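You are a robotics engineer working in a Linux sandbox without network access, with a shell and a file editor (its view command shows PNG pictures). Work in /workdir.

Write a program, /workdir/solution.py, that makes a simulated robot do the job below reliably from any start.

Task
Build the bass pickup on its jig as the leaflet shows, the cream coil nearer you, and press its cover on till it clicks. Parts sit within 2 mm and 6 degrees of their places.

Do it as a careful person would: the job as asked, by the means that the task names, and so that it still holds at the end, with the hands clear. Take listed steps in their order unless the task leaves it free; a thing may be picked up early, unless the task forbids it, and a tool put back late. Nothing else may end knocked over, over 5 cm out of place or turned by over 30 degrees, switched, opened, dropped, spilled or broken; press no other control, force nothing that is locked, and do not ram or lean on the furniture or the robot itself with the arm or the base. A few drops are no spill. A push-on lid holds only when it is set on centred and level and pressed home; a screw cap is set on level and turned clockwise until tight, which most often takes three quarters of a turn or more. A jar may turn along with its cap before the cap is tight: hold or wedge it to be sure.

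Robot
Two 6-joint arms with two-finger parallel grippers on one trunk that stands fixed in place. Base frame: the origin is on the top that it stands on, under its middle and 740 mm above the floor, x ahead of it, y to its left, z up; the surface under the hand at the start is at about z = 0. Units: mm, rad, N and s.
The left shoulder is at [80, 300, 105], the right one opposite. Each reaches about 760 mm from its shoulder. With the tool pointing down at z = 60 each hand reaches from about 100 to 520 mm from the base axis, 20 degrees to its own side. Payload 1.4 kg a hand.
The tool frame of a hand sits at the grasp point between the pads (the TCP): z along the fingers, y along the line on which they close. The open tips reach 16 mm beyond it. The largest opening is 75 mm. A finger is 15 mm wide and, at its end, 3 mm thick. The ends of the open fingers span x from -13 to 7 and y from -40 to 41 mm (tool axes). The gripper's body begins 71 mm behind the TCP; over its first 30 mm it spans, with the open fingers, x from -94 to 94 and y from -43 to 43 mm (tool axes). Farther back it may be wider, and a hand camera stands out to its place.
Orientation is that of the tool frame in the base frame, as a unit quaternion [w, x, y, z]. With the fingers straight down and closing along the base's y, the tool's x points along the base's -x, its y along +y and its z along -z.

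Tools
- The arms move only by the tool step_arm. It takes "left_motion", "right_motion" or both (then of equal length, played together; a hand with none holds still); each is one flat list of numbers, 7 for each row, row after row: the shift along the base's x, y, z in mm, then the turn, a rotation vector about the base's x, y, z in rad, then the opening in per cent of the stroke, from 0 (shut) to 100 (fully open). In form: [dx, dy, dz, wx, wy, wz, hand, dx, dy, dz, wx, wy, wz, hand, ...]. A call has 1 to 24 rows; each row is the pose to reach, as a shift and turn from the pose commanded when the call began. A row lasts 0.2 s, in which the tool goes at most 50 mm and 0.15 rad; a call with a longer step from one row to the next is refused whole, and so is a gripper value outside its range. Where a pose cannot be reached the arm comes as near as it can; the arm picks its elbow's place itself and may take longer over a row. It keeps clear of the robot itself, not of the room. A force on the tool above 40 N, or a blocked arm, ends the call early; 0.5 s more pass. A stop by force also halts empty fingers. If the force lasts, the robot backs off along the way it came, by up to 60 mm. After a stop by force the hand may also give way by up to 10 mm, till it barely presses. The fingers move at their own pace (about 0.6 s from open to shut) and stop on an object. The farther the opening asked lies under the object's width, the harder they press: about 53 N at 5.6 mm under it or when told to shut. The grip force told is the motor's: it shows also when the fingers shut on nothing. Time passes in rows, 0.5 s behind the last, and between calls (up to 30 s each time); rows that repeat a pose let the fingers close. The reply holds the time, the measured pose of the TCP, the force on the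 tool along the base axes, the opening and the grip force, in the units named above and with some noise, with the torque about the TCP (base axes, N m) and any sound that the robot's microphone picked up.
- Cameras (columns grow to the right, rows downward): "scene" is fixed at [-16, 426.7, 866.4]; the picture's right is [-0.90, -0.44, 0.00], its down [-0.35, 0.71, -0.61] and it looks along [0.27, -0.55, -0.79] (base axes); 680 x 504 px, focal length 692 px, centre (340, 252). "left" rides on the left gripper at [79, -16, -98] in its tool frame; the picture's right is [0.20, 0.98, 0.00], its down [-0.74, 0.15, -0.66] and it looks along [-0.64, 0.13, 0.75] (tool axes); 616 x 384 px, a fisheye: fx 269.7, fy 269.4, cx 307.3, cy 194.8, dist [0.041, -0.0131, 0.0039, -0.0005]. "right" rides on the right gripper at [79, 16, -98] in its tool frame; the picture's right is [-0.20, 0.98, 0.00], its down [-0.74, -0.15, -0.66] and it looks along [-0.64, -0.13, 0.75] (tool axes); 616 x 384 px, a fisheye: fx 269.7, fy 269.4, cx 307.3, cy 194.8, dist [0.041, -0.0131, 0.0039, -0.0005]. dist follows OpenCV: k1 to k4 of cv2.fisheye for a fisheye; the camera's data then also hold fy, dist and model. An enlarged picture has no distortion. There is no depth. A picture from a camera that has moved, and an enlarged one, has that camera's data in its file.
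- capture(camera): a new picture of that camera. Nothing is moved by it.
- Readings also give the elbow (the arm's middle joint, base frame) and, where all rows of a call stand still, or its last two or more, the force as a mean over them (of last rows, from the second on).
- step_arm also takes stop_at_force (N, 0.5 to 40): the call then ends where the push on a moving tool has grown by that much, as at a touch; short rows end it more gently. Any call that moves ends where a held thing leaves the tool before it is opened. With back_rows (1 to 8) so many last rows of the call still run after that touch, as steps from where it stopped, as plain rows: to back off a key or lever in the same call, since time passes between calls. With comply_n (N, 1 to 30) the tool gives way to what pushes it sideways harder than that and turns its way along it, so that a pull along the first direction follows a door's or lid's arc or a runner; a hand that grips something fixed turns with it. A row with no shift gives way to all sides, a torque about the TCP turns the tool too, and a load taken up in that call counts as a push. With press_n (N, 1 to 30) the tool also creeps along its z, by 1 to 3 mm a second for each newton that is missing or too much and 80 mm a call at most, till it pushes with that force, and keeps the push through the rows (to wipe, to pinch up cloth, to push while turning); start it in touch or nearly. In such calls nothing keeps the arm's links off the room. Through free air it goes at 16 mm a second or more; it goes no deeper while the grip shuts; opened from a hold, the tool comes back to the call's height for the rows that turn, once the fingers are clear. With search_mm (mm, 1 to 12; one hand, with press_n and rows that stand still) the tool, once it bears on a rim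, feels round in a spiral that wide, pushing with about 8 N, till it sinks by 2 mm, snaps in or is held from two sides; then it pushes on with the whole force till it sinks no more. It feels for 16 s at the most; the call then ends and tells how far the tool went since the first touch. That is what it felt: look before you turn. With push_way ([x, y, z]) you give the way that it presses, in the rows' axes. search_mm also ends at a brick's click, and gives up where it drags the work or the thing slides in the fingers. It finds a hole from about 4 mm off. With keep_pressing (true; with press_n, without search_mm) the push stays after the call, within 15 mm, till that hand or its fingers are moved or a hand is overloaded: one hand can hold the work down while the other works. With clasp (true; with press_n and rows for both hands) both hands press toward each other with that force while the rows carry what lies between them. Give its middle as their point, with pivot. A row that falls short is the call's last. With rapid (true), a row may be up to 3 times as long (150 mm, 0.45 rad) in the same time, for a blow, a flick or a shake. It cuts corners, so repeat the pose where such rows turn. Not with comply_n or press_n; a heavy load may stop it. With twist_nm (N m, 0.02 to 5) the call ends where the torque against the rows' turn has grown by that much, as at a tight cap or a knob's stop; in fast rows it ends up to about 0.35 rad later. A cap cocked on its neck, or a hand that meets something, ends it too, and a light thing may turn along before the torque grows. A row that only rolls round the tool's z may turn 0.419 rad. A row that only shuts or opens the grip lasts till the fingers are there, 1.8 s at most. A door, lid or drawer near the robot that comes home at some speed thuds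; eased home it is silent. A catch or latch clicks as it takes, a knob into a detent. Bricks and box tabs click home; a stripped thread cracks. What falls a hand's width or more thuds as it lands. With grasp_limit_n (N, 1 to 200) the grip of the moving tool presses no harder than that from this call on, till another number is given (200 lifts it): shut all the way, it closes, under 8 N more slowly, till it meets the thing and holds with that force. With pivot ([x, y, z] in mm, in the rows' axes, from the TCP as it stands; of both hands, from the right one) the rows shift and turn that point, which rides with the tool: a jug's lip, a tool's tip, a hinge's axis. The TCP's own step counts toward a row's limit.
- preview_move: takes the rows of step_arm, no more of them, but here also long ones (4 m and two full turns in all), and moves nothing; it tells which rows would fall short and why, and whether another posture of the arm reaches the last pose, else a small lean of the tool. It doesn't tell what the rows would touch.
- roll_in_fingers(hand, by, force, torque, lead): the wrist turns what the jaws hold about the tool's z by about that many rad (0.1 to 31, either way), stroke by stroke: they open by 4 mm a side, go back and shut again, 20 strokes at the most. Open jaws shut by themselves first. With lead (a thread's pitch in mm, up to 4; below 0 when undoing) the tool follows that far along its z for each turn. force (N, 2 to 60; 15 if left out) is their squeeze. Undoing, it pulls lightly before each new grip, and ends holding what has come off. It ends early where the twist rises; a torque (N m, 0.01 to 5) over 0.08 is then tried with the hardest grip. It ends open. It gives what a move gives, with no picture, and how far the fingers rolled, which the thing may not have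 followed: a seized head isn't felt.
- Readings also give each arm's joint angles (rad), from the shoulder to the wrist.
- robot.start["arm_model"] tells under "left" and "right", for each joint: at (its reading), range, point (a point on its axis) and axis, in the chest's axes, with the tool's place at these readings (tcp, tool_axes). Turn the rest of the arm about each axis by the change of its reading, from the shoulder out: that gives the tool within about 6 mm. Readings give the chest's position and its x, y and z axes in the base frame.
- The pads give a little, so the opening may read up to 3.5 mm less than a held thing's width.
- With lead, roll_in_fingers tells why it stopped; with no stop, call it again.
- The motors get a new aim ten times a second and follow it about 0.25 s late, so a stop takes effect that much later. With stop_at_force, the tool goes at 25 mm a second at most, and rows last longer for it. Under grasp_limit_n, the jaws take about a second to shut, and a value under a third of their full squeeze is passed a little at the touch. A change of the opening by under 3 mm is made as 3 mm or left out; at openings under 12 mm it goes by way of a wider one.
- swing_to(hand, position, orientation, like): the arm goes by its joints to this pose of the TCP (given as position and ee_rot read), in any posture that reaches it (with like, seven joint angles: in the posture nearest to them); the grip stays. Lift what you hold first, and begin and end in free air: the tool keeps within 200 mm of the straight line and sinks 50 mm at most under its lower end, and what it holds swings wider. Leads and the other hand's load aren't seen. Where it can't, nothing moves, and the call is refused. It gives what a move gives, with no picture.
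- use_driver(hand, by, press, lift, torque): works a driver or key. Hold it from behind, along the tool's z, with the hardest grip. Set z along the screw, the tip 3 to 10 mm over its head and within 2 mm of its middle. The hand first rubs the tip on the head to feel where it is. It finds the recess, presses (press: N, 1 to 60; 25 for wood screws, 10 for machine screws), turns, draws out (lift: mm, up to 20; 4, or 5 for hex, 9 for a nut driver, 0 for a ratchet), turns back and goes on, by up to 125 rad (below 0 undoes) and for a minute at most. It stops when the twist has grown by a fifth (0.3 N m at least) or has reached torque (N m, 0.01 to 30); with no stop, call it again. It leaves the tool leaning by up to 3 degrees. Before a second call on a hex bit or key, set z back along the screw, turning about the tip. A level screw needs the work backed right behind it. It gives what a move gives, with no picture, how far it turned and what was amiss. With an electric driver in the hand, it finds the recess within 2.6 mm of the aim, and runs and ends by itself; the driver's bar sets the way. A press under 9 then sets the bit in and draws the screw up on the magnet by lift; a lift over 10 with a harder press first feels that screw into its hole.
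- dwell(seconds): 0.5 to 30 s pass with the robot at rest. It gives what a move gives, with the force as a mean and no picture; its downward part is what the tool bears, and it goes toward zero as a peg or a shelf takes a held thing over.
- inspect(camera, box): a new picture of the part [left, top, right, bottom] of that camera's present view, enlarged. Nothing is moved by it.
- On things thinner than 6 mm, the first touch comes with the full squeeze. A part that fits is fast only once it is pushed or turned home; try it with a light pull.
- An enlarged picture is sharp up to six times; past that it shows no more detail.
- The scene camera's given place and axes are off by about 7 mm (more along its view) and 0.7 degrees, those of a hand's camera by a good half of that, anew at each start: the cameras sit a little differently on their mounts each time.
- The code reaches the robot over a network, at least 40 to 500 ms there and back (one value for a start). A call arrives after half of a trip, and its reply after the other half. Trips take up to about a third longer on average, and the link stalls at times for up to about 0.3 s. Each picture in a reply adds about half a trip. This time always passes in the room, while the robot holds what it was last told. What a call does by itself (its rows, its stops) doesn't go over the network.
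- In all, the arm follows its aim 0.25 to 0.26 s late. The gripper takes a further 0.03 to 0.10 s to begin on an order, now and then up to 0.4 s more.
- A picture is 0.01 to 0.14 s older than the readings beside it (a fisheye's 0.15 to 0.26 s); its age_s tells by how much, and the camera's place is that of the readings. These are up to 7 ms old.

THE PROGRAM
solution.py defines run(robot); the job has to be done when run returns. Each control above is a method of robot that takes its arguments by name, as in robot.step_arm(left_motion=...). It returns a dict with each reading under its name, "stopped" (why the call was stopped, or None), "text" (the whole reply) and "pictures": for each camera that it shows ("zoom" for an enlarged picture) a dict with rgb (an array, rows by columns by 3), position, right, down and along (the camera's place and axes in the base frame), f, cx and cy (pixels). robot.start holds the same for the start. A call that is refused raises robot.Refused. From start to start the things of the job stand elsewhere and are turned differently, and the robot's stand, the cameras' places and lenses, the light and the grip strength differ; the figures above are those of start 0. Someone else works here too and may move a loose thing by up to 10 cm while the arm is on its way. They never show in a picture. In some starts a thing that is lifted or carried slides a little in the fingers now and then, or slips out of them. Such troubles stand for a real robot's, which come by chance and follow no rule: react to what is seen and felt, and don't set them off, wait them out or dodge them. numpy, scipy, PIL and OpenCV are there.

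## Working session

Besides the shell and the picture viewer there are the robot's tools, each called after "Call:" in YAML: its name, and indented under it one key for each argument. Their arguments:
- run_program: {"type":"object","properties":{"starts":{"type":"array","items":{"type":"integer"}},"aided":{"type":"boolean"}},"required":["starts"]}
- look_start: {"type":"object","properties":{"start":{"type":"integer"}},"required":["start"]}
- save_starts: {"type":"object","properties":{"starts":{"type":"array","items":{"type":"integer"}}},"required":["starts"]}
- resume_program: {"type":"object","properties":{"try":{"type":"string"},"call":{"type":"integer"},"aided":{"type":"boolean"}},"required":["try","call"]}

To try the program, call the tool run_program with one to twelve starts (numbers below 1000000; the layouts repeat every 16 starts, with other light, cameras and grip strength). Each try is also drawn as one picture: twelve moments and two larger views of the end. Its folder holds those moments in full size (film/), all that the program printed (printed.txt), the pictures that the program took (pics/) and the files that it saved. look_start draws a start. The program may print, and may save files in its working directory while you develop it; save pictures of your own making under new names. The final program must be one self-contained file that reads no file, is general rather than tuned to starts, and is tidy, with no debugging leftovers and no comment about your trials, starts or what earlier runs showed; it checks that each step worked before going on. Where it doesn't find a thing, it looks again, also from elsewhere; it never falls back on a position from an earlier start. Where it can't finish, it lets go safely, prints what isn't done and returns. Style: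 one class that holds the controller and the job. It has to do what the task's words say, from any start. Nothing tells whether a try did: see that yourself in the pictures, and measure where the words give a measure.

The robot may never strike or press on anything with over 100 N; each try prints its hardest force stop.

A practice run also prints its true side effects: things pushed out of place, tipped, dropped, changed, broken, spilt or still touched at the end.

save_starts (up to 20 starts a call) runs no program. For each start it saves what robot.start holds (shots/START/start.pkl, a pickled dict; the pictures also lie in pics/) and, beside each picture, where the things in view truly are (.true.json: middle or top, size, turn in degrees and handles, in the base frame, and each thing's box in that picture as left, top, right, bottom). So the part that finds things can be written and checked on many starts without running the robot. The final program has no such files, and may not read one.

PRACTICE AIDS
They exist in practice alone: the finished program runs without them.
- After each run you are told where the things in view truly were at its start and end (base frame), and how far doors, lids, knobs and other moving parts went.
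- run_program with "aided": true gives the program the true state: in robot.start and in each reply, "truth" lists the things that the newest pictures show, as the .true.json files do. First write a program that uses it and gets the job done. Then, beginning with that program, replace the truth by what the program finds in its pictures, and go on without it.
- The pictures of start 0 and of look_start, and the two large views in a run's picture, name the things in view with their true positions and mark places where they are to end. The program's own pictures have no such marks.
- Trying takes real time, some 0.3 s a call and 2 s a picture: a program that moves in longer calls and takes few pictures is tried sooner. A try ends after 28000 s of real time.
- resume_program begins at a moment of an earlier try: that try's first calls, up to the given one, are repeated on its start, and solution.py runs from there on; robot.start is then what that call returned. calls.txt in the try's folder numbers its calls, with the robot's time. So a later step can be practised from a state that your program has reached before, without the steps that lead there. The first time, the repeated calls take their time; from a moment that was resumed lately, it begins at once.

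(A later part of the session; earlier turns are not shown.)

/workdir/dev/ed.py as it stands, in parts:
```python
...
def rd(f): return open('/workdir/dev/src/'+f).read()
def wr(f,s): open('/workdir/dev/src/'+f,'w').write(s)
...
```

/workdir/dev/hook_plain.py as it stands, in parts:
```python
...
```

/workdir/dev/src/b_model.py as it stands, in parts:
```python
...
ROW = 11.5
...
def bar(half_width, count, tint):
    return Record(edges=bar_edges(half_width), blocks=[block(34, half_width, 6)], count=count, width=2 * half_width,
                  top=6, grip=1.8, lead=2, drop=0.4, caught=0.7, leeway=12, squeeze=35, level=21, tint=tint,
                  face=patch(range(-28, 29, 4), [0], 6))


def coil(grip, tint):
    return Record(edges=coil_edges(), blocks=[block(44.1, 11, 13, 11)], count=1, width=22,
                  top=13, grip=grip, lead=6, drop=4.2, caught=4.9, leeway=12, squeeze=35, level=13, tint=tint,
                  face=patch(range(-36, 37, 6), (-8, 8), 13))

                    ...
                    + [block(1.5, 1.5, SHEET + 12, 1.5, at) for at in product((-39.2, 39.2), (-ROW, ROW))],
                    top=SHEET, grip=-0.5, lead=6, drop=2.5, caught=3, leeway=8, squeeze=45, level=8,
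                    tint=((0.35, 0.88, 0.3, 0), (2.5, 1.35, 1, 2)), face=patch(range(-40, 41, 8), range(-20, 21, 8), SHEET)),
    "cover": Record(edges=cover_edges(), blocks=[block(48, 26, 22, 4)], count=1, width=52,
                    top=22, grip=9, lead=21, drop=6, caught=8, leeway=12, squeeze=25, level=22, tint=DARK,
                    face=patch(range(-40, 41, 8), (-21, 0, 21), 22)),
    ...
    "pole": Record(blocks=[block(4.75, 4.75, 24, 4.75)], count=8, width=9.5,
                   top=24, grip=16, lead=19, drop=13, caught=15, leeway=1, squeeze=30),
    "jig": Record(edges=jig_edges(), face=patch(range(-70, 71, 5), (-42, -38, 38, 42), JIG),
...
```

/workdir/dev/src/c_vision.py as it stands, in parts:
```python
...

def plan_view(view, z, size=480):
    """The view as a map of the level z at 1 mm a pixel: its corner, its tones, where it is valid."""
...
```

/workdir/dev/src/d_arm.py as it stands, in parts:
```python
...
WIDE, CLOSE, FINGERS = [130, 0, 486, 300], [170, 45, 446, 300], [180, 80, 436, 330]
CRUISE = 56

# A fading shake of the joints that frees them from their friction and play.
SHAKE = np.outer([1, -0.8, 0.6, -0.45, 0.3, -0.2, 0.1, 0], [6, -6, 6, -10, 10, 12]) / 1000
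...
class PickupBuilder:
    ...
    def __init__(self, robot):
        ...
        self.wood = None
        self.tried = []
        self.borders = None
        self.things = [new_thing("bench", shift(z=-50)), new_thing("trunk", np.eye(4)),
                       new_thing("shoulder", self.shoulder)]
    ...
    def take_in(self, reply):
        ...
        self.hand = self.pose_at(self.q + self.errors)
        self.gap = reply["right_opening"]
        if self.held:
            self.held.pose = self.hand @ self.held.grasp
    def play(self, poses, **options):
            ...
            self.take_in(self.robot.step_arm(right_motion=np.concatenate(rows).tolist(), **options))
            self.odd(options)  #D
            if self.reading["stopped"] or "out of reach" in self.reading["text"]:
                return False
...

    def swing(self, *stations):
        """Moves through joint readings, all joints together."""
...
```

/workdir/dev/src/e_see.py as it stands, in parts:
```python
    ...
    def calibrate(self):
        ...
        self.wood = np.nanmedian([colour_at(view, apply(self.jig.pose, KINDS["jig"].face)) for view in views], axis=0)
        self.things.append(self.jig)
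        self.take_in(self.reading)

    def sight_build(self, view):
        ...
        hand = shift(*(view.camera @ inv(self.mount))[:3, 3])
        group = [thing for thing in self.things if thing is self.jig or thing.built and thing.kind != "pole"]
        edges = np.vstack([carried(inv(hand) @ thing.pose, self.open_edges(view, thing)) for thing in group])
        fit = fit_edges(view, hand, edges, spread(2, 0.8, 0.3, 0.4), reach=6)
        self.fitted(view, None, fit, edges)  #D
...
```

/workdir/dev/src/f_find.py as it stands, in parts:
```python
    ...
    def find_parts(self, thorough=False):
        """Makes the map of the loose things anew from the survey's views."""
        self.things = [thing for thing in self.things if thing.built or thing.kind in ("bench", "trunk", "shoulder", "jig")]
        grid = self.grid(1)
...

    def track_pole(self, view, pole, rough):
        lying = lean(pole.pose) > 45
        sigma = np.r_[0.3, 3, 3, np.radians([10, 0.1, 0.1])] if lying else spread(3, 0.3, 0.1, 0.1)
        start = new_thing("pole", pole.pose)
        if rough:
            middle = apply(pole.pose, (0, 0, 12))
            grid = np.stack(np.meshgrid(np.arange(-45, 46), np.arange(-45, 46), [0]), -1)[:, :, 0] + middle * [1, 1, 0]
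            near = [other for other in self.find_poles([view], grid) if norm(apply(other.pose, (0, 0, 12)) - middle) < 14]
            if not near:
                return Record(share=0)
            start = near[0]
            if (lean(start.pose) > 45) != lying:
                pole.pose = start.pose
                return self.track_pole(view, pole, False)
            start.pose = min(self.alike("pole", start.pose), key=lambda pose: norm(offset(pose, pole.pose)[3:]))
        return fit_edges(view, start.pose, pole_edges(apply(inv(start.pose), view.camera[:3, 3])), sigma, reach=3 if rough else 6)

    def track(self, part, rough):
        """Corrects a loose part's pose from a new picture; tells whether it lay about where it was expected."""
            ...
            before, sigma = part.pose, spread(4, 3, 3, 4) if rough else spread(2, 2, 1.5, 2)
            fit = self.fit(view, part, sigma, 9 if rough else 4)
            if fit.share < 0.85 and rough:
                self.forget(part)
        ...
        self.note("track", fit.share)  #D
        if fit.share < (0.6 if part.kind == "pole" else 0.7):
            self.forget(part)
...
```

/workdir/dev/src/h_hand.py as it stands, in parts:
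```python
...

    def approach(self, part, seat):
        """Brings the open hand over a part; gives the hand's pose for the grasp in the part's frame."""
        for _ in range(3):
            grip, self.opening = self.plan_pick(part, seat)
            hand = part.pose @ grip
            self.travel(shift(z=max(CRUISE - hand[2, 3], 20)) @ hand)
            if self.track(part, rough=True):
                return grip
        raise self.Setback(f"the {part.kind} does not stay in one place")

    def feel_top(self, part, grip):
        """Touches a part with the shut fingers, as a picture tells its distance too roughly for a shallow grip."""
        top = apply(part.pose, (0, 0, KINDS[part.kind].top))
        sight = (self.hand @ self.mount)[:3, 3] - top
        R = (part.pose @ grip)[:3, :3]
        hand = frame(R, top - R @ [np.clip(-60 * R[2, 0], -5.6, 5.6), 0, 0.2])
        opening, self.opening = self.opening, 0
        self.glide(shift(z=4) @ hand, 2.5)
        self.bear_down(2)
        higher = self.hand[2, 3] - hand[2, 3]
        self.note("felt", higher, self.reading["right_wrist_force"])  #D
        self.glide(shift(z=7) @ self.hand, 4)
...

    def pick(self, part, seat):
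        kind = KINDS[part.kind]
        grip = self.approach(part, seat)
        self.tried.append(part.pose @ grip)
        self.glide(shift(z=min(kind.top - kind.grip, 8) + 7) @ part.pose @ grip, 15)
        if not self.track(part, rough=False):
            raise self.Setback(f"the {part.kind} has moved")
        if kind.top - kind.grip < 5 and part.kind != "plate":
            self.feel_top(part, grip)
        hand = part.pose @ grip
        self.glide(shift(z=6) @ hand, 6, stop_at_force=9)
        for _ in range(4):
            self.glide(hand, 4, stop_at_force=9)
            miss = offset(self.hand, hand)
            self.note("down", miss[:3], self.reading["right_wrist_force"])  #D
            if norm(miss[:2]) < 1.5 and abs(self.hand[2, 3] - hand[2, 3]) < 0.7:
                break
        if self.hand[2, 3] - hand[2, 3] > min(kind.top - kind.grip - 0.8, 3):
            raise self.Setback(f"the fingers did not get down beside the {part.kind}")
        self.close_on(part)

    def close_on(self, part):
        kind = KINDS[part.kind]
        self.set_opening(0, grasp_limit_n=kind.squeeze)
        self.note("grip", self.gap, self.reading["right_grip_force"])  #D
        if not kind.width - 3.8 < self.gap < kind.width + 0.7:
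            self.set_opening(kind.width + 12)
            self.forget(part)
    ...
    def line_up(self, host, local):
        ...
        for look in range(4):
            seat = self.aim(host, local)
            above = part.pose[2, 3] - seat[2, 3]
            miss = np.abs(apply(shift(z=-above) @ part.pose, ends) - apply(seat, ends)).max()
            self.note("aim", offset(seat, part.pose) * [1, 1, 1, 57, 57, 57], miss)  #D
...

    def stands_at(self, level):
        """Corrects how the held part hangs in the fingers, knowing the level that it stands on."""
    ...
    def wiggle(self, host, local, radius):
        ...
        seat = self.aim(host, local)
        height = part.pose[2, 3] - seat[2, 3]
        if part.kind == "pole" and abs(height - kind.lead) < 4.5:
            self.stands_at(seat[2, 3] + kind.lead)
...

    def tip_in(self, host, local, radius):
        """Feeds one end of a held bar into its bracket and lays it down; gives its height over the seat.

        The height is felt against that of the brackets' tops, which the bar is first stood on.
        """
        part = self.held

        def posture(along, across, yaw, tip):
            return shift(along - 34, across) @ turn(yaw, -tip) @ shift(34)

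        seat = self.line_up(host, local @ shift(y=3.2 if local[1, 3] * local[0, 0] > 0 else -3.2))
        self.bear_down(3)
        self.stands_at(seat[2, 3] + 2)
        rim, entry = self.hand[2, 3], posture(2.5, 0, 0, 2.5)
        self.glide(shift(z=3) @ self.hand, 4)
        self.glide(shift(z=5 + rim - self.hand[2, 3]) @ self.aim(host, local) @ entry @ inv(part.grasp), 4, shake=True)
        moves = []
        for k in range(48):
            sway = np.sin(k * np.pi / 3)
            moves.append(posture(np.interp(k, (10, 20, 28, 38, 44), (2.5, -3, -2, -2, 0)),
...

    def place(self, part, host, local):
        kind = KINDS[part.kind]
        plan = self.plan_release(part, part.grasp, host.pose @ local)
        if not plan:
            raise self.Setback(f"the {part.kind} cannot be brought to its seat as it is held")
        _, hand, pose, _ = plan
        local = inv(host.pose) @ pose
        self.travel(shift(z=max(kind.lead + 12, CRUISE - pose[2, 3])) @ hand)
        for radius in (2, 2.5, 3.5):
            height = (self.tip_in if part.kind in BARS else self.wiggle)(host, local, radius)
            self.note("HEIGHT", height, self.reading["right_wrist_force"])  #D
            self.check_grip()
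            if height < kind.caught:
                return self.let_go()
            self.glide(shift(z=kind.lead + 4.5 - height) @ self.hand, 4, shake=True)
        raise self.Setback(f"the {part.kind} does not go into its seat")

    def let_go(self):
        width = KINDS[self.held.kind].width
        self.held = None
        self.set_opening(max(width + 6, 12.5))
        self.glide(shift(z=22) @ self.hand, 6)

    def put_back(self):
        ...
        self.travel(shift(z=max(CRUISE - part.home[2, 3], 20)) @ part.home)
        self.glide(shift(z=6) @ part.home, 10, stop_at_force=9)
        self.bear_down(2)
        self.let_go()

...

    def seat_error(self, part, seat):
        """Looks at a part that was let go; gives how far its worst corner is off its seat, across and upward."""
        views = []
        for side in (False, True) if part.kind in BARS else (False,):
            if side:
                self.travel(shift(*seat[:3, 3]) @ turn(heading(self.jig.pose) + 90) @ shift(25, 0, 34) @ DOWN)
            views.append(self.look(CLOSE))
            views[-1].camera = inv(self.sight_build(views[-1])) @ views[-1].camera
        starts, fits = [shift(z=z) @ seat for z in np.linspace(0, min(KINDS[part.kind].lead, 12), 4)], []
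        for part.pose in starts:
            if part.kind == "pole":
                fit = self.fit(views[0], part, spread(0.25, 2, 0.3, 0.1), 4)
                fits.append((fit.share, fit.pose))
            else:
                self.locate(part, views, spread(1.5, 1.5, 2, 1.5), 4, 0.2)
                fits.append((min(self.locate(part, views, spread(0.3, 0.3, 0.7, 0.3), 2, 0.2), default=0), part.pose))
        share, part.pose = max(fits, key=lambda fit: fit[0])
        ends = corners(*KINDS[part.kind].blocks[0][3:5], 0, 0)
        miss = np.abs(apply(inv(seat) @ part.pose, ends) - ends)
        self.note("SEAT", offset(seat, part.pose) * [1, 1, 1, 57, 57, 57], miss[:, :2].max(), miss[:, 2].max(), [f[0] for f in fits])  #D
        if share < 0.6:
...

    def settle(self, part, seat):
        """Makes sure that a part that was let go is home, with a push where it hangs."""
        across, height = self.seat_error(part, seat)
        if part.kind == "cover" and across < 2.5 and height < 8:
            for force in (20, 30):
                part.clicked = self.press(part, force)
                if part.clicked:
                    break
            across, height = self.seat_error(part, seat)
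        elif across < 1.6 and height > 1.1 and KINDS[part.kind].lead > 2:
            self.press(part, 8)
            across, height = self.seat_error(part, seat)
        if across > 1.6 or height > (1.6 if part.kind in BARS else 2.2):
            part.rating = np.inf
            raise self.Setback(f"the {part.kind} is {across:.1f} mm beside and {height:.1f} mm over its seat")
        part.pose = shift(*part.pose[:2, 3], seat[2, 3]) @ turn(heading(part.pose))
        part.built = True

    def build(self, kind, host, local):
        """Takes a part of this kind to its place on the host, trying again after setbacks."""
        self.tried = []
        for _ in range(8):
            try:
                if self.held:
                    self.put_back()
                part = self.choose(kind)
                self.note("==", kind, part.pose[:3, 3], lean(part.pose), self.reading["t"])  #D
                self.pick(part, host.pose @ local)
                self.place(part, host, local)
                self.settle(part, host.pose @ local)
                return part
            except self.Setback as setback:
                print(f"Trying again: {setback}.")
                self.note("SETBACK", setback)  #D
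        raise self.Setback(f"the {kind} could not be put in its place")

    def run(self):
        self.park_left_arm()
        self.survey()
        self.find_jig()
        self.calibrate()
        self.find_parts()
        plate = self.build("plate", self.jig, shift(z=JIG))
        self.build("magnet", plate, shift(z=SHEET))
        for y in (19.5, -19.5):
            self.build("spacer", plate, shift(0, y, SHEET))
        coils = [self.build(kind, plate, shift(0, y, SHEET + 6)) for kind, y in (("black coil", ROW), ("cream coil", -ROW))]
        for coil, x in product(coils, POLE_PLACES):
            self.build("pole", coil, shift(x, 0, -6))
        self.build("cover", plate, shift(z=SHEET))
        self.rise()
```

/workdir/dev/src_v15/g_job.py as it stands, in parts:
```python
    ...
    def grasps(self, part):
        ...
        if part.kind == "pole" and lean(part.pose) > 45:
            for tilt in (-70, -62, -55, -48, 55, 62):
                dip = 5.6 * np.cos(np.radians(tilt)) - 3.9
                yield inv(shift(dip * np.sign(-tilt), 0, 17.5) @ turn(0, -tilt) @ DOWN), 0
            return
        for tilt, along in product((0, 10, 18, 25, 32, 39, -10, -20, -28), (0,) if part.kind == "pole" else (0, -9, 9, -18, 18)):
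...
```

```bash
cd /workdir; cp -r dev/src dev/src_v16; cat > /tmp/e1.py <<'EOF'
exec(open('/workdir/dev/ed.py').read())
# ---- vision: fit with a fallback
sub('c_vision.py','''def plan_view(view, z, size=480):''','''def fit_around(view, pose, edges, sigma, reach):
    """Fits a model where it is expected and, if that leaves doubt, a little way around."""
    fit = fit_edges(view, pose, edges, sigma, reach=reach)
    if fit.share < 0.8:
        other = fit_edges(view, slide_onto(view, pose, edges, view.mask, 30), edges, sigma, reach=3)
        fit = other if other.share > fit.share + 0.05 else fit
    return fit


def plan_view(view, z, size=480):''')
sub('e_see.py','fit = fit_edges(view, hand, edges, spread(2, 0.8, 0.3, 0.4), reach=6)','fit = fit_around(view, hand, edges, spread(2, 0.8, 0.3, 0.4), 6)')
sub('e_see.py','group = [thing for thing in self.things if thing is self.jig or thing.built and thing.kind != "pole"]','group = [thing for thing in self.things if thing.built and thing.kind != "pole"]')
sub('e_see.py','''        self.things.append(self.jig)
''','''        self.jig.built = True
        self.things.append(self.jig)
''')
sub('f_find.py','if thing.built or thing.kind in ("bench", "trunk", "shoulder", "jig")]','if thing.built or thing.kind in ("bench", "trunk", "shoulder")]')
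sub('f_find.py','''            fit = self.fit(view, part, sigma, 9 if rough else 4)
''','''            fit = fit_around(view, part.pose, self.open_edges(view, part), sigma, 9 if rough else 4)
            self.fitted(view, part, fit)  #D
''')
sub('f_find.py','if fit.share < (0.6 if part.kind == "pole" else 0.7):','if fit.share < (0.45 if part.kind == "pole" else 0.7):')
meth('f_find.py','track_pole','''
    def track_pole(self, view, pole, rough):
        start = pole.pose
        if rough:
            middle = apply(pole.pose, (0, 0, 12))
            grid = np.stack(np.meshgrid(np.arange(-45, 46), np.arange(-45, 46), [0]), -1)[:, :, 0] + middle * [1, 1, 0]
            near = [other for other in self.find_poles([view], grid) if norm(apply(other.pose, (0, 0, 12)) - middle) < 14]
            if not near:
                return Record(share=0)
            start = min(self.alike("pole", near[0].pose), key=lambda pose: norm(offset(pose, pole.pose)[3:]))
        if lean(start) < 45:
            sigma = spread(3, 0.3, 0.1, 0.1)
        elif rough:
            sigma = np.r_[0.3, 3, 3, np.radians([10, 0.1, 0.1])]
        else:
            sigma = np.r_[2, 3, 0.5, np.radians([3, 0.1, 0.1])]
        return fit_edges(view, start, pole_edges(apply(inv(start), view.camera[:3, 3])), sigma, reach=3 if rough else 6)
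''')
# ---- lying poles
sub('g_job.py','''            for tilt in (-70, -62, -55, -48, 55, 62):
                dip = 5.6 * np.cos(np.radians(tilt)) - 3.9
                yield inv(shift(dip * np.sign(-tilt), 0, 17.5) @ turn(0, -tilt) @ DOWN), 0
''','''            for tilt in (48, 55, 62, 70):
                yield inv(shift(5.6 * np.cos(np.radians(tilt)) - 4.4, 0, 16) @ turn(0, tilt) @ DOWN), 0
''')
# ---- touch
sub('d_arm.py','''    def swing(self, *stations):''','''    def touch_down(self, force=3):
        """Lets the hand sink till it bears on something; gives the level at which it just touches."""
        for _ in range(5):
            before = self.hand[2, 3]
            self.bear_down(force)
            if abs(self.hand[2, 3] - before) < 0.3:
                break
        self.note("  touch", _, self.hand[2, 3], self.reading["right_wrist_force"])  #D
        return self.hand[2, 3] + GIVE * self.reading["right_wrist_force"][2]

    def swing(self, *stations):''')
sub('d_arm.py','CRUISE = 56\n','CRUISE = 56\nGIVE = 0.055\n')
sub('d_arm.py','''        self.tried = []
''','''        self.tried = []
        self.clicks = 0
''')
sub('d_arm.py','''        self.gap = reply["right_opening"]
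''','''        self.gap = reply["right_opening"]
''')
sub('d_arm.py','''            self.odd(options)  #D
''','''            self.clicks += "click" in self.reading["text"].lower()
            self.odd(options)  #D
''')
f='h_hand.py'
meth(f,'approach','''
    def approach(self, part, seat):
        """Brings the open hand over a part; gives the hand's pose for the grasp in the part's frame."""
        for _ in range(3):
            grip, self.opening = self.plan_pick(part, seat)
            hand = part.pose @ grip
            over = shift(z=max(CRUISE - hand[2, 3], 20)) @ hand
            upright = shift(*over[:3, 3]) @ turn(heading(over @ DOWN)) @ DOWN
            self.travel(upright if lean(part.pose) > 45 and self.within_reach(upright) else over)
            if self.track(part, rough=True):
                if norm(offset(self.hand, over)[3:]) > 0.2:
                    self.travel(over)
                return grip
        raise self.Setback(f"the {part.kind} does not stay in one place")
''')
sub(f,'''        self.glide(shift(z=4) @ hand, 2.5)
        self.bear_down(2)
        higher = self.hand[2, 3] - hand[2, 3]
''','''        self.glide(shift(z=4) @ hand, 2.5)
        higher = self.touch_down(2) - hand[2, 3]
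''')
meth(f,'pick','''
    def pick(self, part, seat):
        kind = KINDS[part.kind]
        grip = self.approach(part, seat)
        self.tried.append(part.pose @ grip)
        self.glide(shift(z=min(kind.top - kind.grip, 8) + 7) @ part.pose @ grip, 15)
        if not self.track(part, rough=False):
            raise self.Setback(f"the {part.kind} has moved")
        if kind.top - kind.grip < 5 and part.kind != "plate":
            self.feel_top(part, grip)
        lying = lean(part.pose) > 45
        hand = shift(z=2 * lying) @ part.pose @ grip
        self.glide(shift(z=6) @ hand, 6, stop_at_force=9)
        for _ in range(4):
            self.glide(hand, 4, stop_at_force=9)
            miss = offset(self.hand, hand)
            self.note("down", miss[:3], self.reading["right_wrist_force"])  #D
            if norm(miss[:2]) < 1.5 and abs(self.hand[2, 3] - hand[2, 3]) < 0.7:
                break
        if self.hand[2, 3] - hand[2, 3] > min(kind.top - kind.grip - 0.8, 3):
            raise self.Setback(f"the fingers did not get down beside the {part.kind}")
        if lying:
            self.touch_down(2)
            self.note("bench", self.hand[2, 3] - (part.pose @ grip)[2, 3])  #D
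            part.pose = shift(z=self.hand[2, 3] + 0.35 - (part.pose @ grip)[2, 3]) @ part.pose
        self.close_on(part)
''')
meth(f,'stands_at','''
    def feel_jig(self, hand, point):
        """Gives the level at which the hand truly has a pose over the jig, where it bears with `point`.

        It is felt on the free strip of the jig's top, which the arm's errors shift alike.
        """
        x, y, _ = apply(inv(self.jig.pose), point)
        way = apply(self.jig.pose, (x, np.copysign(39, y), JIG)) - point
        start = self.hand
        self.glide(shift(*way[:2]) @ start)
        self.glide(shift(*way) @ shift(z=6) @ hand, 12, shake=True)
        level = self.touch_down() - way[2]
        self.note("jig", level - hand[2, 3])  #D
        self.glide(shift(*way[:2]) @ start, 12)
        self.glide(start)
        return level

    def stands_at(self, level):
        """Corrects how the held part hangs in the fingers, knowing the level that it stands on."""
        part, kind = self.held, KINDS[self.held.kind]
        sight = (self.hand @ self.mount)[:3, 3] - apply(part.pose, (-kind.blocks[0][3], 0, kind.top))
        self.note("stands", level - part.pose[2, 3])  #D
        part.pose = shift(*sight * (level - part.pose[2, 3]) / sight[2]) @ part.pose
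        part.grasp = inv(self.hand) @ part.pose
''')
sub(f,'''        seat = self.aim(host, local)
        height = part.pose[2, 3] - seat[2, 3]
        if part.kind == "pole"''','''        height = part.pose[2, 3] - seat[2, 3]
        if part.kind == "pole"''')
meth(f,'tip_in','''
    def tip_in(self, host, local, radius):
        """Feeds one end of a held bar into its bracket, then lowers the other while it sways."""
        part = self.held

        def posture(along, across, yaw, tip):
            return shift(along - 34, across) @ turn(yaw, -tip) @ shift(34)

        entry, moves = posture(3.5, 0, 0, 3.5), []
        self.line_up(host, local @ entry)
        self.touch_down(2.5)
        for k in range(72):
            sway = np.sin(k * np.pi / 4)
            moves.append(posture(np.interp(k, (0, 20, 62, 69), (3.5, -4, -3, 0)),
                                 sway * (2.5 + 0.6 * radius) * np.interp(k, (26, 33), (1, 0)),
                                 sway * (0.5 + radius) * np.interp(k, (30, 34, 60, 69), (0, 1, 1, 0)),
                                 np.interp(k, (28, 34, 62), (3.5, 2, 0))))
        self.bear_down(2, [part.grasp @ inv(entry) @ move @ inv(part.grasp) for move in moves])
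''')
meth(f,'place','''
    def place(self, part, host, local):
        kind = KINDS[part.kind]
        plan = self.plan_release(part, part.grasp, host.pose @ local)
        if not plan:
            raise self.Setback(f"the {part.kind} cannot be brought to its seat as it is held")
        _, hand, pose, _ = plan
        local = inv(host.pose) @ pose
        self.travel(shift(z=max(kind.lead + 12, CRUISE - pose[2, 3])) @ hand)
        floor = self.feel_jig(hand, pose[:3, 3]) if part.kind in BARS else None
        for radius in (2, 2.5, 3.5, 2.5):
            if part.kind in BARS:
                self.tip_in(host, local, radius)
                height = self.touch_down() - floor
            else:
                height = self.wiggle(host, local, radius)
            self.note("HEIGHT", height, self.reading["right_wrist_force"])  #D
            self.check_grip()
            if height < kind.caught:
                return self.let_go()
            self.glide(shift(z=kind.lead + 6 - min(height, kind.lead)) @ self.hand, 4)
        raise self.Setback(f"the {part.kind} does not go into its seat")
''')
sub(f,'''        self.glide(shift(z=6) @ part.home, 10, stop_at_force=9)
        self.bear_down(2)
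''','''        self.glide(shift(z=6) @ part.home, 10, stop_at_force=9)
        self.touch_down(2)
''')
meth(f,'press','''
    def press(self, part, seat, force):
        """Pushes on the middle of a part with the shut fingers; gives its height over the seat as felt then."""
        top = apply(seat, (0, 0, KINDS[part.kind].top))
        above = max(part.pose[2, 3] - seat[2, 3], 0)
        options = [(tilt, shift(*top) @ turn(heading(self.jig.pose) + yaw, -tilt) @ DOWN)
                   for yaw in (180, 0) for tilt in (0, 10)]
        plan = self.best_reachable(options, 20)
        if not plan:
            raise self.Setback(f"the {part.kind} cannot be reached to press it")
        hand = plan[1]
        self.set_opening(0)
        self.travel(shift(z=above + 20) @ hand)
        level = self.feel_jig(hand, top)
        self.glide(shift(z=above + 6) @ hand, 8, shake=True)
        self.touch_down()
        self.bear_down(force, [np.eye(4)] * 12)
        self.note("press", force, offset(hand, self.hand)[:3], self.reading["right_wrist_force"])  #D
        height = self.touch_down() - level
        self.note("FELT", height)  #D
        self.glide(shift(z=22) @ self.hand, 8)
        return height
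''')
meth(f,'seat_error','''
    def seat_error(self, part, seat):
        """Looks at a part that was let go: how well it shows, and how far it is beside and over its seat."""
        view = self.look(CLOSE)
        view.camera = inv(self.sight_build(view)) @ view.camera
        fits = []
        for z in np.linspace(0, min(KINDS[part.kind].lead, 12), 4):
            part.pose = shift(z=z) @ seat
            if part.kind == "pole":
                fit = self.fit(view, part, spread(0.25, 2, 0.3, 0.1), 4)
            else:
                part.pose = self.fit(view, part, spread(1.5, 1.5, 1, 1.5), 4).pose
                fit = self.fit(view, part, spread(0.3, 0.3, 0.4, 0.3), 2)
            fits.append((fit.share - 0.004 * z, fit.pose))
        share, part.pose = max(fits, key=lambda fit: fit[0])
        ends = corners(*KINDS[part.kind].blocks[0][3:5], 0, 0)
        miss = np.abs(apply(inv(seat) @ part.pose, ends) - ends)
        self.note("SEAT", offset(seat, part.pose) * [1, 1, 1, 57, 57, 57], miss[:, :2].max(), miss[:, 2].max(), [f[0] for f in fits])  #D
        return share, miss[:, :2].max(), miss[:, 2].max()
''')
meth(f,'settle','''
    def settle(self, part, seat):
        """Makes sure that a part that was let go is home; where the picture leaves doubt, a push tells."""
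        kind = KINDS[part.kind]
        share, across, height = self.seat_error(part, seat)
        if share < 0.6 and part.kind != "pole":
            self.forget(part)
            raise self.Setback(f"the {part.kind} does not show in its seat")
        if across > 2.5:
            height = np.inf
        elif part.kind == "cover":
            self.clicks = 0
            for force in (20, 30):
                height = self.press(part, seat, force)
                if self.clicks:
                    break
        elif share < 0.55 or across > 1.1 or height > 1.2:
            height = self.press(part, seat, 8)
        else:
            height = 0
        if height < -1.6:
            self.forget(part)
            raise self.Setback(f"the {part.kind} is not felt in its seat")
        if height > kind.proud:
            part.rating = np.inf
            raise self.Setback(f"the {part.kind} is not home")
        part.pose = seat if across > 1.1 or part.kind == "pole" else shift(*part.pose[:2, 3], seat[2, 3]) @ turn(heading(part.pose))
        part.built = True
''')
meth(f,'build','''
    def build(self, kind, host, local):
        """Takes a part of this kind to its place on the host, trying again after setbacks."""
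        self.tried = []
        for _ in range(8):
            try:
                if self.held:
                    self.put_back()
                part = self.choose(kind)
                self.note("==", kind, part.pose[:3, 3], lean(part.pose), self.reading["t"])  #D
                self.pick(part, host.pose @ local)
                self.place(part, host, local)
                return self.settle(part, host.pose @ local)
            except (self.Setback, self.robot.Refused) as setback:
                print(f"Trying again: {setback}.")
                self.note("SETBACK", setback)  #D
        raise self.Setback(f"the {kind} could not be put in its place")

    def prepare(self):
        """Finds the jig, calibrates the arm on it and maps the parts."""
        self.park_left_arm()
        for aside in (0, 12, -8):
            try:
                self.survey(aside)
                self.find_jig()
                self.calibrate()
                return self.find_parts()
            except self.Setback as setback:
                print(f"Looking again: {setback}.")
                self.note("SETBACK", setback)  #D
        raise self.Setback("the bench could not be surveyed")

    def withdraw(self):
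        """Sets down what the hand still holds and takes the hand clear of the work."""
        if self.held:
            self.put_back()
        self.rise()
        self.glide(shift(z=30) @ self.hand)
''')
meth(f,'run','''
    def run(self):
        steps = list(STEPS)
        try:
            self.prepare()
            while steps:
                kind, host, local = steps[0]
                self.build(kind, self.parts(host, built=True)[0], local)
                steps.pop(0)
            print("The pickup is built and its cover has clicked home.")
        except (self.Setback, self.robot.Refused) as setback:
            print(f"Stopped: {setback}. Not fitted: {', '.join(kind for kind, _, _ in steps)}.")
        try:
            self.withdraw()
        except (self.Setback, self.robot.Refused) as setback:
            print(f"The hand is not clear of the work: {setback}.")
''')
b='b_model.py'
wr(b,rd(b).rstrip('\n')+'''

# The leaflet's steps: a part, what it goes on and its place there. The jig's y points away from the robot.
STEPS = [("plate", "jig", shift(z=JIG)), ("magnet", "plate", shift(z=SHEET)),
         *[("spacer", "plate", shift(0, y, SHEET)) for y in (19.5, -19.5)],
         ("black coil", "plate", shift(0, ROW, SHEET + 6)), ("cream coil", "plate", shift(0, -ROW, SHEET + 6)),
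         *[("pole", coil, shift(x, 0, -6)) for coil in ("black coil", "cream coil") for x in POLE_PLACES],
         ("cover", "plate", shift(z=SHEET))]


''')
sub(b,'caught=0.7,','caught=0.5, proud=0.5,')
sub(b,'caught=4.9,','caught=4.9, proud=1.2,')
sub(b,'caught=3,','caught=3, proud=0.8,')
sub(b,'caught=8,','caught=8, proud=8,')
sub(b,'caught=15,','caught=15, proud=1.5,')
EOF
python3 /tmp/e1.py && cp dev/hook_plain.py dev/hook.py && python3 dev/build.py dev && python3 -m pyflakes solution.py 2>/dev/null | head; grep -n 'def grasps' -A14 solution.py; grep -rh -i 'click\|sound\|thud' runs/01[56]*/notes.txt | sort | uniq -c | head
```

```text
dev 1556 lines
1108:    def grasps(self, part):
1109-        """The ways to take a part: its pose in the hand, the yaws that it allows, and a cost."""
1110-        kind = KINDS[part.kind]
1111-        if part.kind == "pole" and lean(part.pose) > 45:
1112-            for tilt in (48, 55, 62, 70):
1113-                yield inv(shift(5.6 * np.cos(np.radians(tilt)) - 4.4, 0, 16) @ turn(0, tilt) @ DOWN), 0
1114-            return
1115-        for tilt, along in product((0, 10, 18, 25, 32, 39, -10, -20, -28), (0,) if part.kind == "pole" else (0, -9, 9, -18, 18)):
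1116-            dip = 0 if part.kind == "pole" else 5.6 * abs(np.sin(np.radians(tilt)))
1117-            yield inv(shift(along, 0, kind.grip + dip) @ turn(0, -tilt) @ DOWN), (along / kind.leeway) ** 2
1118-
1119-    def alike(self, kind, pose):
1120-        """The poses in which a part looks the same."""
1121-        if kind == "pole" and lean(pose) > 45:
1122-            level = shift(*apply(pose, (0, 0, 12))) @ turn(np.degrees(np.arctan2(pose[1, 2], pose[0, 2])))
```

Call:
run_program:
  starts: [97,99]

```text
start 97: the program ran to its end; ended at 1001 s after 576 calls; force stops 0; side effects: none; picture: runs/018_start97/film.png
truly, at the start (base frame, mm): base plate middle [165.0, -193.0, 7.0], turned 61.0 degrees; bar magnet middle [374.0, -14.0, 18.0], turned -90.0 degrees; maple spacer middle [463.0, -132.0, 18.0], turned -90.0 degrees; maple spacer middle [429.0, -132.0, 18.0], turned -90.0 degrees; cream coil middle [294.0, -21.0, 7.0], turned -15.0 degrees; black coil middle [135.0, -39.0, 7.0], turned 60.0 degrees; pole piece middle [498.0, -358.0, 12.0], turned -159.0 degrees; pole piece middle [394.0, 81.0, 12.0], turned -177.0 degrees; pole piece middle [508.0, -114.0, 12.0], turned 28.0 degrees; pole piece middle [501.0, -215.0, 12.0], turned 53.0 degrees; pole piece middle [503.0, -183.0, 12.0], turned 107.0 degrees; pole piece middle [377.0, -354.0, 12.0], turned 8.0 degrees; pole piece middle [189.0, -58.0, 12.0], turned 77.0 degrees; pole piece middle [319.0, -273.0, 12.0], turned 10.0 degrees; pickup cover middle [190.0, -335.0, 11.0], turned -44.0 degrees; guitar polish bottle middle [399.0, -468.0, 45.0], turned -90.0 degrees
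truly, at the end (base frame, mm): base plate middle [267.0, -132.0, 25.0], turned 90.0 degrees; bar magnet middle [267.0, -132.0, 23.0], turned -90.0 degrees; maple spacer middle [247.0, -133.0, 23.0], turned 90.0 degrees; cream coil middle [256.0, -132.0, 32.0], turned -90.0 degrees; black coil middle [278.0, -132.0, 32.0], turned 90.0 degrees; pole piece middle [256.0, -142.0, 32.0], turned 108.0 degrees; pole piece middle [278.0, -161.0, 32.0], turned -33.0 degrees; pole piece middle [255.0, -160.0, 32.0], turned 120.0 degrees; pole piece middle [256.0, -122.0, 32.0], turned 155.0 degrees; pole piece middle [256.0, -103.0, 32.0], turned -179.0 degrees; pole piece middle [278.0, -123.0, 32.0], turned -36.0 degrees; pole piece middle [279.0, -104.0, 32.0], turned -88.0 degrees; pole piece middle [278.0, -142.0, 32.0], turned 10.0 degrees; pickup cover middle [267.0, -132.0, 31.0], turned 90.0 degrees; pickup parts board middle [417.0, -132.0, 8.0], turned -90.0 degrees; short tone bar middle [279.0, 593.0, 7.0], turned 0.0 degrees
Trying again: the cover does not go into its seat.
The pickup is built and its cover has clicked home.

start 99: the program ran to its end; ended at 458 s after 267 calls; force stops 0; side effects: none; picture: runs/018_start99/film.png
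truly, at the start (base frame, mm): base plate middle [201.0, 64.0, 7.0], turned 77.0 degrees; bar magnet middle [417.0, 2.0, 18.0], turned -89.0 degrees; maple spacer middle [509.0, -114.0, 18.0], turned -89.0 degrees; maple spacer middle [475.0, -115.0, 18.0], turned -89.0 degrees; cream coil middle [144.0, -149.0, 7.0], turned -144.0 degrees; black coil middle [319.0, 81.0, 7.0], turned -89.0 degrees; pole piece middle [294.0, -183.0, 5.0], turned -14.0 degrees; pole piece middle [426.0, -354.0, 12.0], turned -73.0 degrees; pole piece middle [421.0, -250.0, 20.0], turned 29.0 degrees; pole piece middle [412.0, -143.0, 20.0], turned 87.0 degrees; pole piece middle [338.0, -313.0, 12.0], turned 0.0 degrees; pole piece middle [181.0, -320.0, 12.0], turned 113.0 degrees; pickup cover middle [323.0, -239.0, 11.0], turned 75.0 degrees; guitar polish bottle middle [399.0, -418.0, 45.0], turned -90.0 degrees; soundhole humidifier middle [458.0, -418.0, 37.0], turned -90.0 degrees; string wax stick middle [340.0, -418.0, 34.0], turned -90.0 degrees
truly, at the end (base frame, mm): base plate middle [267.0, -82.0, 25.0], turned 90.0 degrees; bar magnet middle [267.0, -82.0, 23.0], turned -90.0 degrees; maple spacer middle [287.0, -83.0, 23.0], turned 90.0 degrees; maple spacer middle [392.0, -80.0, 3.0], turned -89.0 degrees; cream coil middle [144.0, -149.0, 7.0], turned -144.0 degrees; black coil middle [319.0, 81.0, 7.0], turned -89.0 degrees; pole piece middle [294.0, -183.0, 5.0], turned -14.0 degrees; pole piece middle [426.0, -354.0, 12.0], turned -73.0 degrees; pole piece middle [421.0, -250.0, 20.0], turned 29.0 degrees; pole piece middle [215.0, -23.0, 12.0], turned -59.0 degrees; pole piece middle [412.0, -143.0, 20.0], turned 87.0 degrees; pole piece middle [224.0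, -181.0, 12.0], turned 118.0 degrees; pole piece middle [338.0, -313.0, 12.0], turned 0.0 degrees; pickup cover middle [323.0, -239.0, 11.0], turned 75.0 degrees; pickup parts board middle [463.0, -115.0, 8.0], turned -89.0 degrees; leaflet middle [641.0, -72.0, 133.0], turned -90.0 degrees
Trying again: the spacer slipped out of the fingers.
Trying again: the spacer was not felt where it was seen.
Trying again: the spacer was not felt where it was seen.
Trying again: the spacer was not felt where it was seen.
Trying again: the spacer was not felt where it was seen.
Trying again: the spacer was not felt where it was seen.
Trying again: the spacer was not felt where it was seen.
Trying again: the spacer was not felt where it was seen.
Stopped: the spacer could not be put in its place. Not fitted: spacer, black coil, cream coil, pole, pole, pole, pole, pole, pole, pole, pole, cover.
```

```bash
cd /workdir; grep -v '  fit' runs/018_start97/notes.txt | grep -E 'HEIGHT|==|SEAT|SETB|FELT|jig|!!' | cut -c1-150; grep -v '  fit' runs/018_start97/notes.txt | awk '/== cover/{f=1} f' | cut -c1-150
```

```text
42 == plate [ 161.23 -194.2     1.  ] 0.33 55.80
59 HEIGHT -0.03 [2.  2.5 5.5]
62 SEAT [ 0.17  0.01  0.37 -0.34  0.25  0.05] 0.20 0.74 [0.99 0.98 0.98 0.69]
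62 == magnet [372.86 -16.3   14.2 ] 0.55 104.50
83 jig 0.35
97 HEIGHT 0.49 [-2.7 -0.1  3.1]
100 SEAT [ 0.48 -0.06  0.61  0.01 -0.38 -0.56] 0.54 0.84 [0.96 0.95 0.95 0.96]
100 == spacer [ 426.84 -134.34   15.15] 0.96 170.50
123 jig -0.18
137 HEIGHT 0.67 [-0.4  0.1  3.9]
148 HEIGHT 0.34 [ 0.9 -0.4  3.6]
151 SEAT [ 0.3   0.07  0.03 -0.07  0.32 -0.08] 0.30 0.22 [0.97 0.97 0.95 0.81]
151 == spacer [ 460.54 -134.45   15.52] 1.62 274.70
173 jig 0.78
187 HEIGHT -0.33 [-1.1 -0.6  3.3]
190 SEAT [ 0.48  0.15  0.52 -0.07 -0.15  0.17] 0.49 0.61 [0.91 0.91 0.92 0.81]
190 == black coil [131.96 -39.38   1.81] 0.61 348.60
211 HEIGHT 0.99 [-0.3  0.4  2.8]
214 SEAT [ 0.17 -0.12  0.69 -0.06  0.06  0.  ] 0.17 0.75 [0.95 0.95 0.93 0.54]
214 == cream coil [292.08 -22.12   1.37] 0.43 379.70
240 HEIGHT 4.03 [0.5 0.8 4.9]
243 SEAT [ 0.58 -0.02  0.82  0.54  0.11 -0.12] 0.60 1.00 [0.97 0.96 0.95 0.41]
243 == pole [186.1 -59.1   0. ] 0.00 423.00
258 HEIGHT 17.08 [-0.4 -0.6  3.5]
266 HEIGHT 5.67 [0.7 0.9 5.4]
269 SEAT [-0.07 -0.01  2.65  0.01 -0.04 -0.  ] 0.07 2.66 [0.61 0.64 0.62 0.62]
275 jig 0.26
283 FELT 0.11
284 == pole [ 373.1 -357.1    0. ] 0.00 500.60
303 HEIGHT 2.55 [0.3 0.2 4.1]
306 SEAT [-0.08 -0.02 -0.1   0.03 -0.05  0.  ] 0.08 0.11 [0.67 0.67 0.45 0.47]
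306 == pole [ 314.1 -277.1    0. ] 0.00 534.30
324 HEIGHT 4.30 [-0.3 -0.7  3.1]
327 SEAT [-0.03 -0.03 -0.22  0.04 -0.02  0.  ] 0.03 0.22 [0.69 0.63 0.44 0.6 ]
327 == pole [393.1  79.9   0. ] 0.00 564.40
348 HEIGHT 16.66 [-2.5 -0.3  2.9]
356 HEIGHT 6.23 [ 0.7 -1.1  4. ]
359 SEAT [ 0.15 -0.12  0.69  0.07  0.09  0.  ] 0.15 0.71 [0.78 0.75 0.37 0.4 ]
359 == pole [ 500.1 -186.1    0. ] 0.00 620.10
377 HEIGHT 1.66 [-0.1  0.   3. ]
380 SEAT [-0.11  0.04  0.57 -0.03 -0.06 -0.  ] 0.11 0.58 [0.84 0.5  0.37 0.34]
380 == pole [ 496.1 -219.1    0. ] 0.00 652.80
398 HEIGHT 3.52 [0.  0.1 3.7]
401 SEAT [-0.    0.01 -0.13 -0.   -0.   -0.  ] 0.01 0.13 [0.71 0.64 0.47 0.34]
401 == pole [ 494.1 -363.1    0. ] 0.00 689.60
418 HEIGHT 2.31 [3.4 0.9 6.3]
421 SEAT [-0.03  0.06  9.49 -0.03 -0.02  0.  ] 0.06 9.49 [0.49 0.46 0.51 0.43]
428 jig 0.75
437 FELT -0.86
438 == pole [ 505.1 -117.1    0. ] 0.00 760.60
459 HEIGHT 17.12 [0.9 0.1 4.4]
467 HEIGHT 18.17 [-0.9 -0.4  3.4]
473 HEIGHT 2.89 [1.6 0.7 5.3]
476 SEAT [-0.12 -0.01 -0.63  0.   -0.08  0.  ] 0.12 0.63 [0.69 0.37 0.31 0.28]
476 == cover [ 184.46 -337.8     0.4 ] 0.59 824.10
493 HEIGHT 15.04 [ 1.1 -0.1  4.2]
501 HEIGHT 16.07 [1.2 0.6 6.1]
507 HEIGHT 16.16 [0.2 0.  4.3]
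511 HEIGHT 16.43 [ 1.5 -0.4  4.4]
512 SETBACK the cover does not go into its seat
518 == cover [ 181.71 -336.13   12.39] 2.43 901.30
539 HEIGHT 1.91 [-0.6  0.4  0.1]
542 SEAT [ 0.3   0.08  1.51  0.03 -0.04 -0.31] 0.44 1.56 [0.96 0.94 0.5  0.42]
549 jig 0.29
558 FELT 0.60
565 jig 0.19
572 !! None heard: snap
574 FELT -0.18
476 == cover [ 184.46 -337.8     0.4 ] 0.59 824.10
476 plan 1.20 0.59 -44.53 68 0.00
478 track 1.00
480 track 0.98
482 down [-0.31 -0.73  0.61] [-0.3  0.3  1.2]
483 grip 51.50 25.00
483 grasp [ 0.   -0.61  0.    0.11  0.   -0.16]
484 held 0.95 [ 0.56 -0.1   0.71  0.03 -0.27 -0.15]
487 held 0.53 [-2.33 -0.07  3.02 -0.14 -1.64  0.43]
487 aim [-2.4  -0.48 40.08  0.15 -1.7   0.49] 2.64
489 held 0.47 [-0.02  0.   -0.01 -0.11  0.03  0.07]
489 aim [-0.81 -0.31 24.76 -0.19 -0.1   0.46] 1.03
491 held 0.46 [-0.01  0.09 -0.08 -0.24  0.06 -0.07]
491 aim [-0.25  0.4  24.8  -0.23  0.2  -0.24] 0.63
493 at [-2.05  0.14 15.04  0.02  0.44 -0.24] [ 1.1 -0.1  4.2]
493 HEIGHT 15.04 [ 1.1 -0.1  4.2]
495 held 0.44 [-0.   -0.04 -0.01  0.12  0.01  0.05]
495 aim [-0.24 -1.07 25.    0.03  0.19 -0.06] 1.10
497 held 0.53 [-0.35  0.05  1.85 -0.02 -0.23 -0.02]
497 aim [-0.38  1.93 27.91  0.03 -0.35  0.07] 2.02
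499 held 0.54 [ 0.18  0.04 -0.86 -0.5   0.07 -0.13]
499 aim [-0.16 -0.05 24.16 -0.4   0.19 -0.13] 0.34
501 at [-1.82 -0.35 16.06  0.02  0.11  0.02] [1.2 0.6 6.1]
501 HEIGHT 16.07 [1.2 0.6 6.1]
503 held 0.45 [-0.02 -0.    0.    0.04  0.01  0.01]
503 aim [-0.19 -1.67 24.5  -0.13 -0.05  0.12] 1.73
505 held 0.50 [-0.   -0.03 -0.01  0.13 -0.    0.08]
505 aim [-0.12 -0.62 27.05  0.11  0.13 -0.01] 0.60
507 at [-1.55  0.42 16.16  0.11  0.13 -0.01] [0.2 0.  4.3]
507 HEIGHT 16.16 [0.2 0.  4.3]
509 held 0.52 [ 0.03 -0.09  0.14  0.27 -0.14  0.05]
509 aim [-0.17 -0.24 23.52  0.46 -0.07  0.17] 0.36
511 at [-0.86  1.65 16.43 -0.11  0.02  0.02] [ 1.5 -0.4  4.4]
511 HEIGHT 16.43 [ 1.5 -0.4  4.4]
512 SETBACK the cover does not go into its seat
516   touch 0 17.25 [ 0.9 -0.9  4.8]
518 == cover [ 181.71 -336.13   12.39] 2.43 901.30
518 plan 0.53 2.43 -43.84 68 0.00
521 track 1.00
521 plan 1.53 0.98 -43.97 68 0.00
523 track 1.00
525 track 0.98
527 down [ 0.45 -0.16  1.02] [ 0.3 -0.1  1. ]
528 down [ 0.57 -0.5  -0.28] [-0.2  0.6  0.4]
529 grip 51.50 23.80
529 grasp [ 0.   -1.    0.   -0.28  0.    0.16]
530 held 0.95 [ 0.23 -0.14  0.2  -0.02 -0.09 -0.  ]
533 held 0.95 [-0.1   0.    0.07 -0.16  0.08 -0.07]
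533 aim [-1.36  0.95 37.31 -0.06  0.13 -0.23] 1.42
535 held 0.96 [-0.03  0.01  0.05  0.02  0.03 -0.  ]
535 aim [ 0.18 -0.82 24.48 -0.05  0.17  0.46] 1.19
537 held 0.96 [ 0.    0.    0.01 -0.02  0.   -0.02]
537 aim [ 0.26  0.39 25.91  0.05 -0.24  0.13] 0.54
539 at [-0.67 -0.05  1.91  0.29  0.17 -0.19] [-0.6  0.4  0.1]
539 HEIGHT 1.91 [-0.6  0.4  0.1]
542 SEAT [ 0.3   0.08  1.51  0.03 -0.04 -0.31] 0.44 1.56 [0.96 0.94 0.5  0.42]
549   touch 1 18.09 [ 0.  -0.3  3.7]
549 jig 0.29
555   touch 2 42.94 [-0.7 -0.1  3.4]
556 press 20 [0.27 0.07 0.46] [-0.6  2.4 20.4]
558   touch 1 42.74 [-0.8 -0.1  4.6]
558 FELT 0.60
565   touch 1 17.98 [-2.2 -0.1  3.9]
565 jig 0.19
571   touch 2 42.86 [-0.8 -0.6  3. ]
572 !! None heard: snap
572 press 30 [3.62 1.86 5.81] [-1.7  4.3 30.8]
574   touch 1 41.86 [-0.7  1.4  4.5]
574 FELT -0.18
576 END t 1001.00
```

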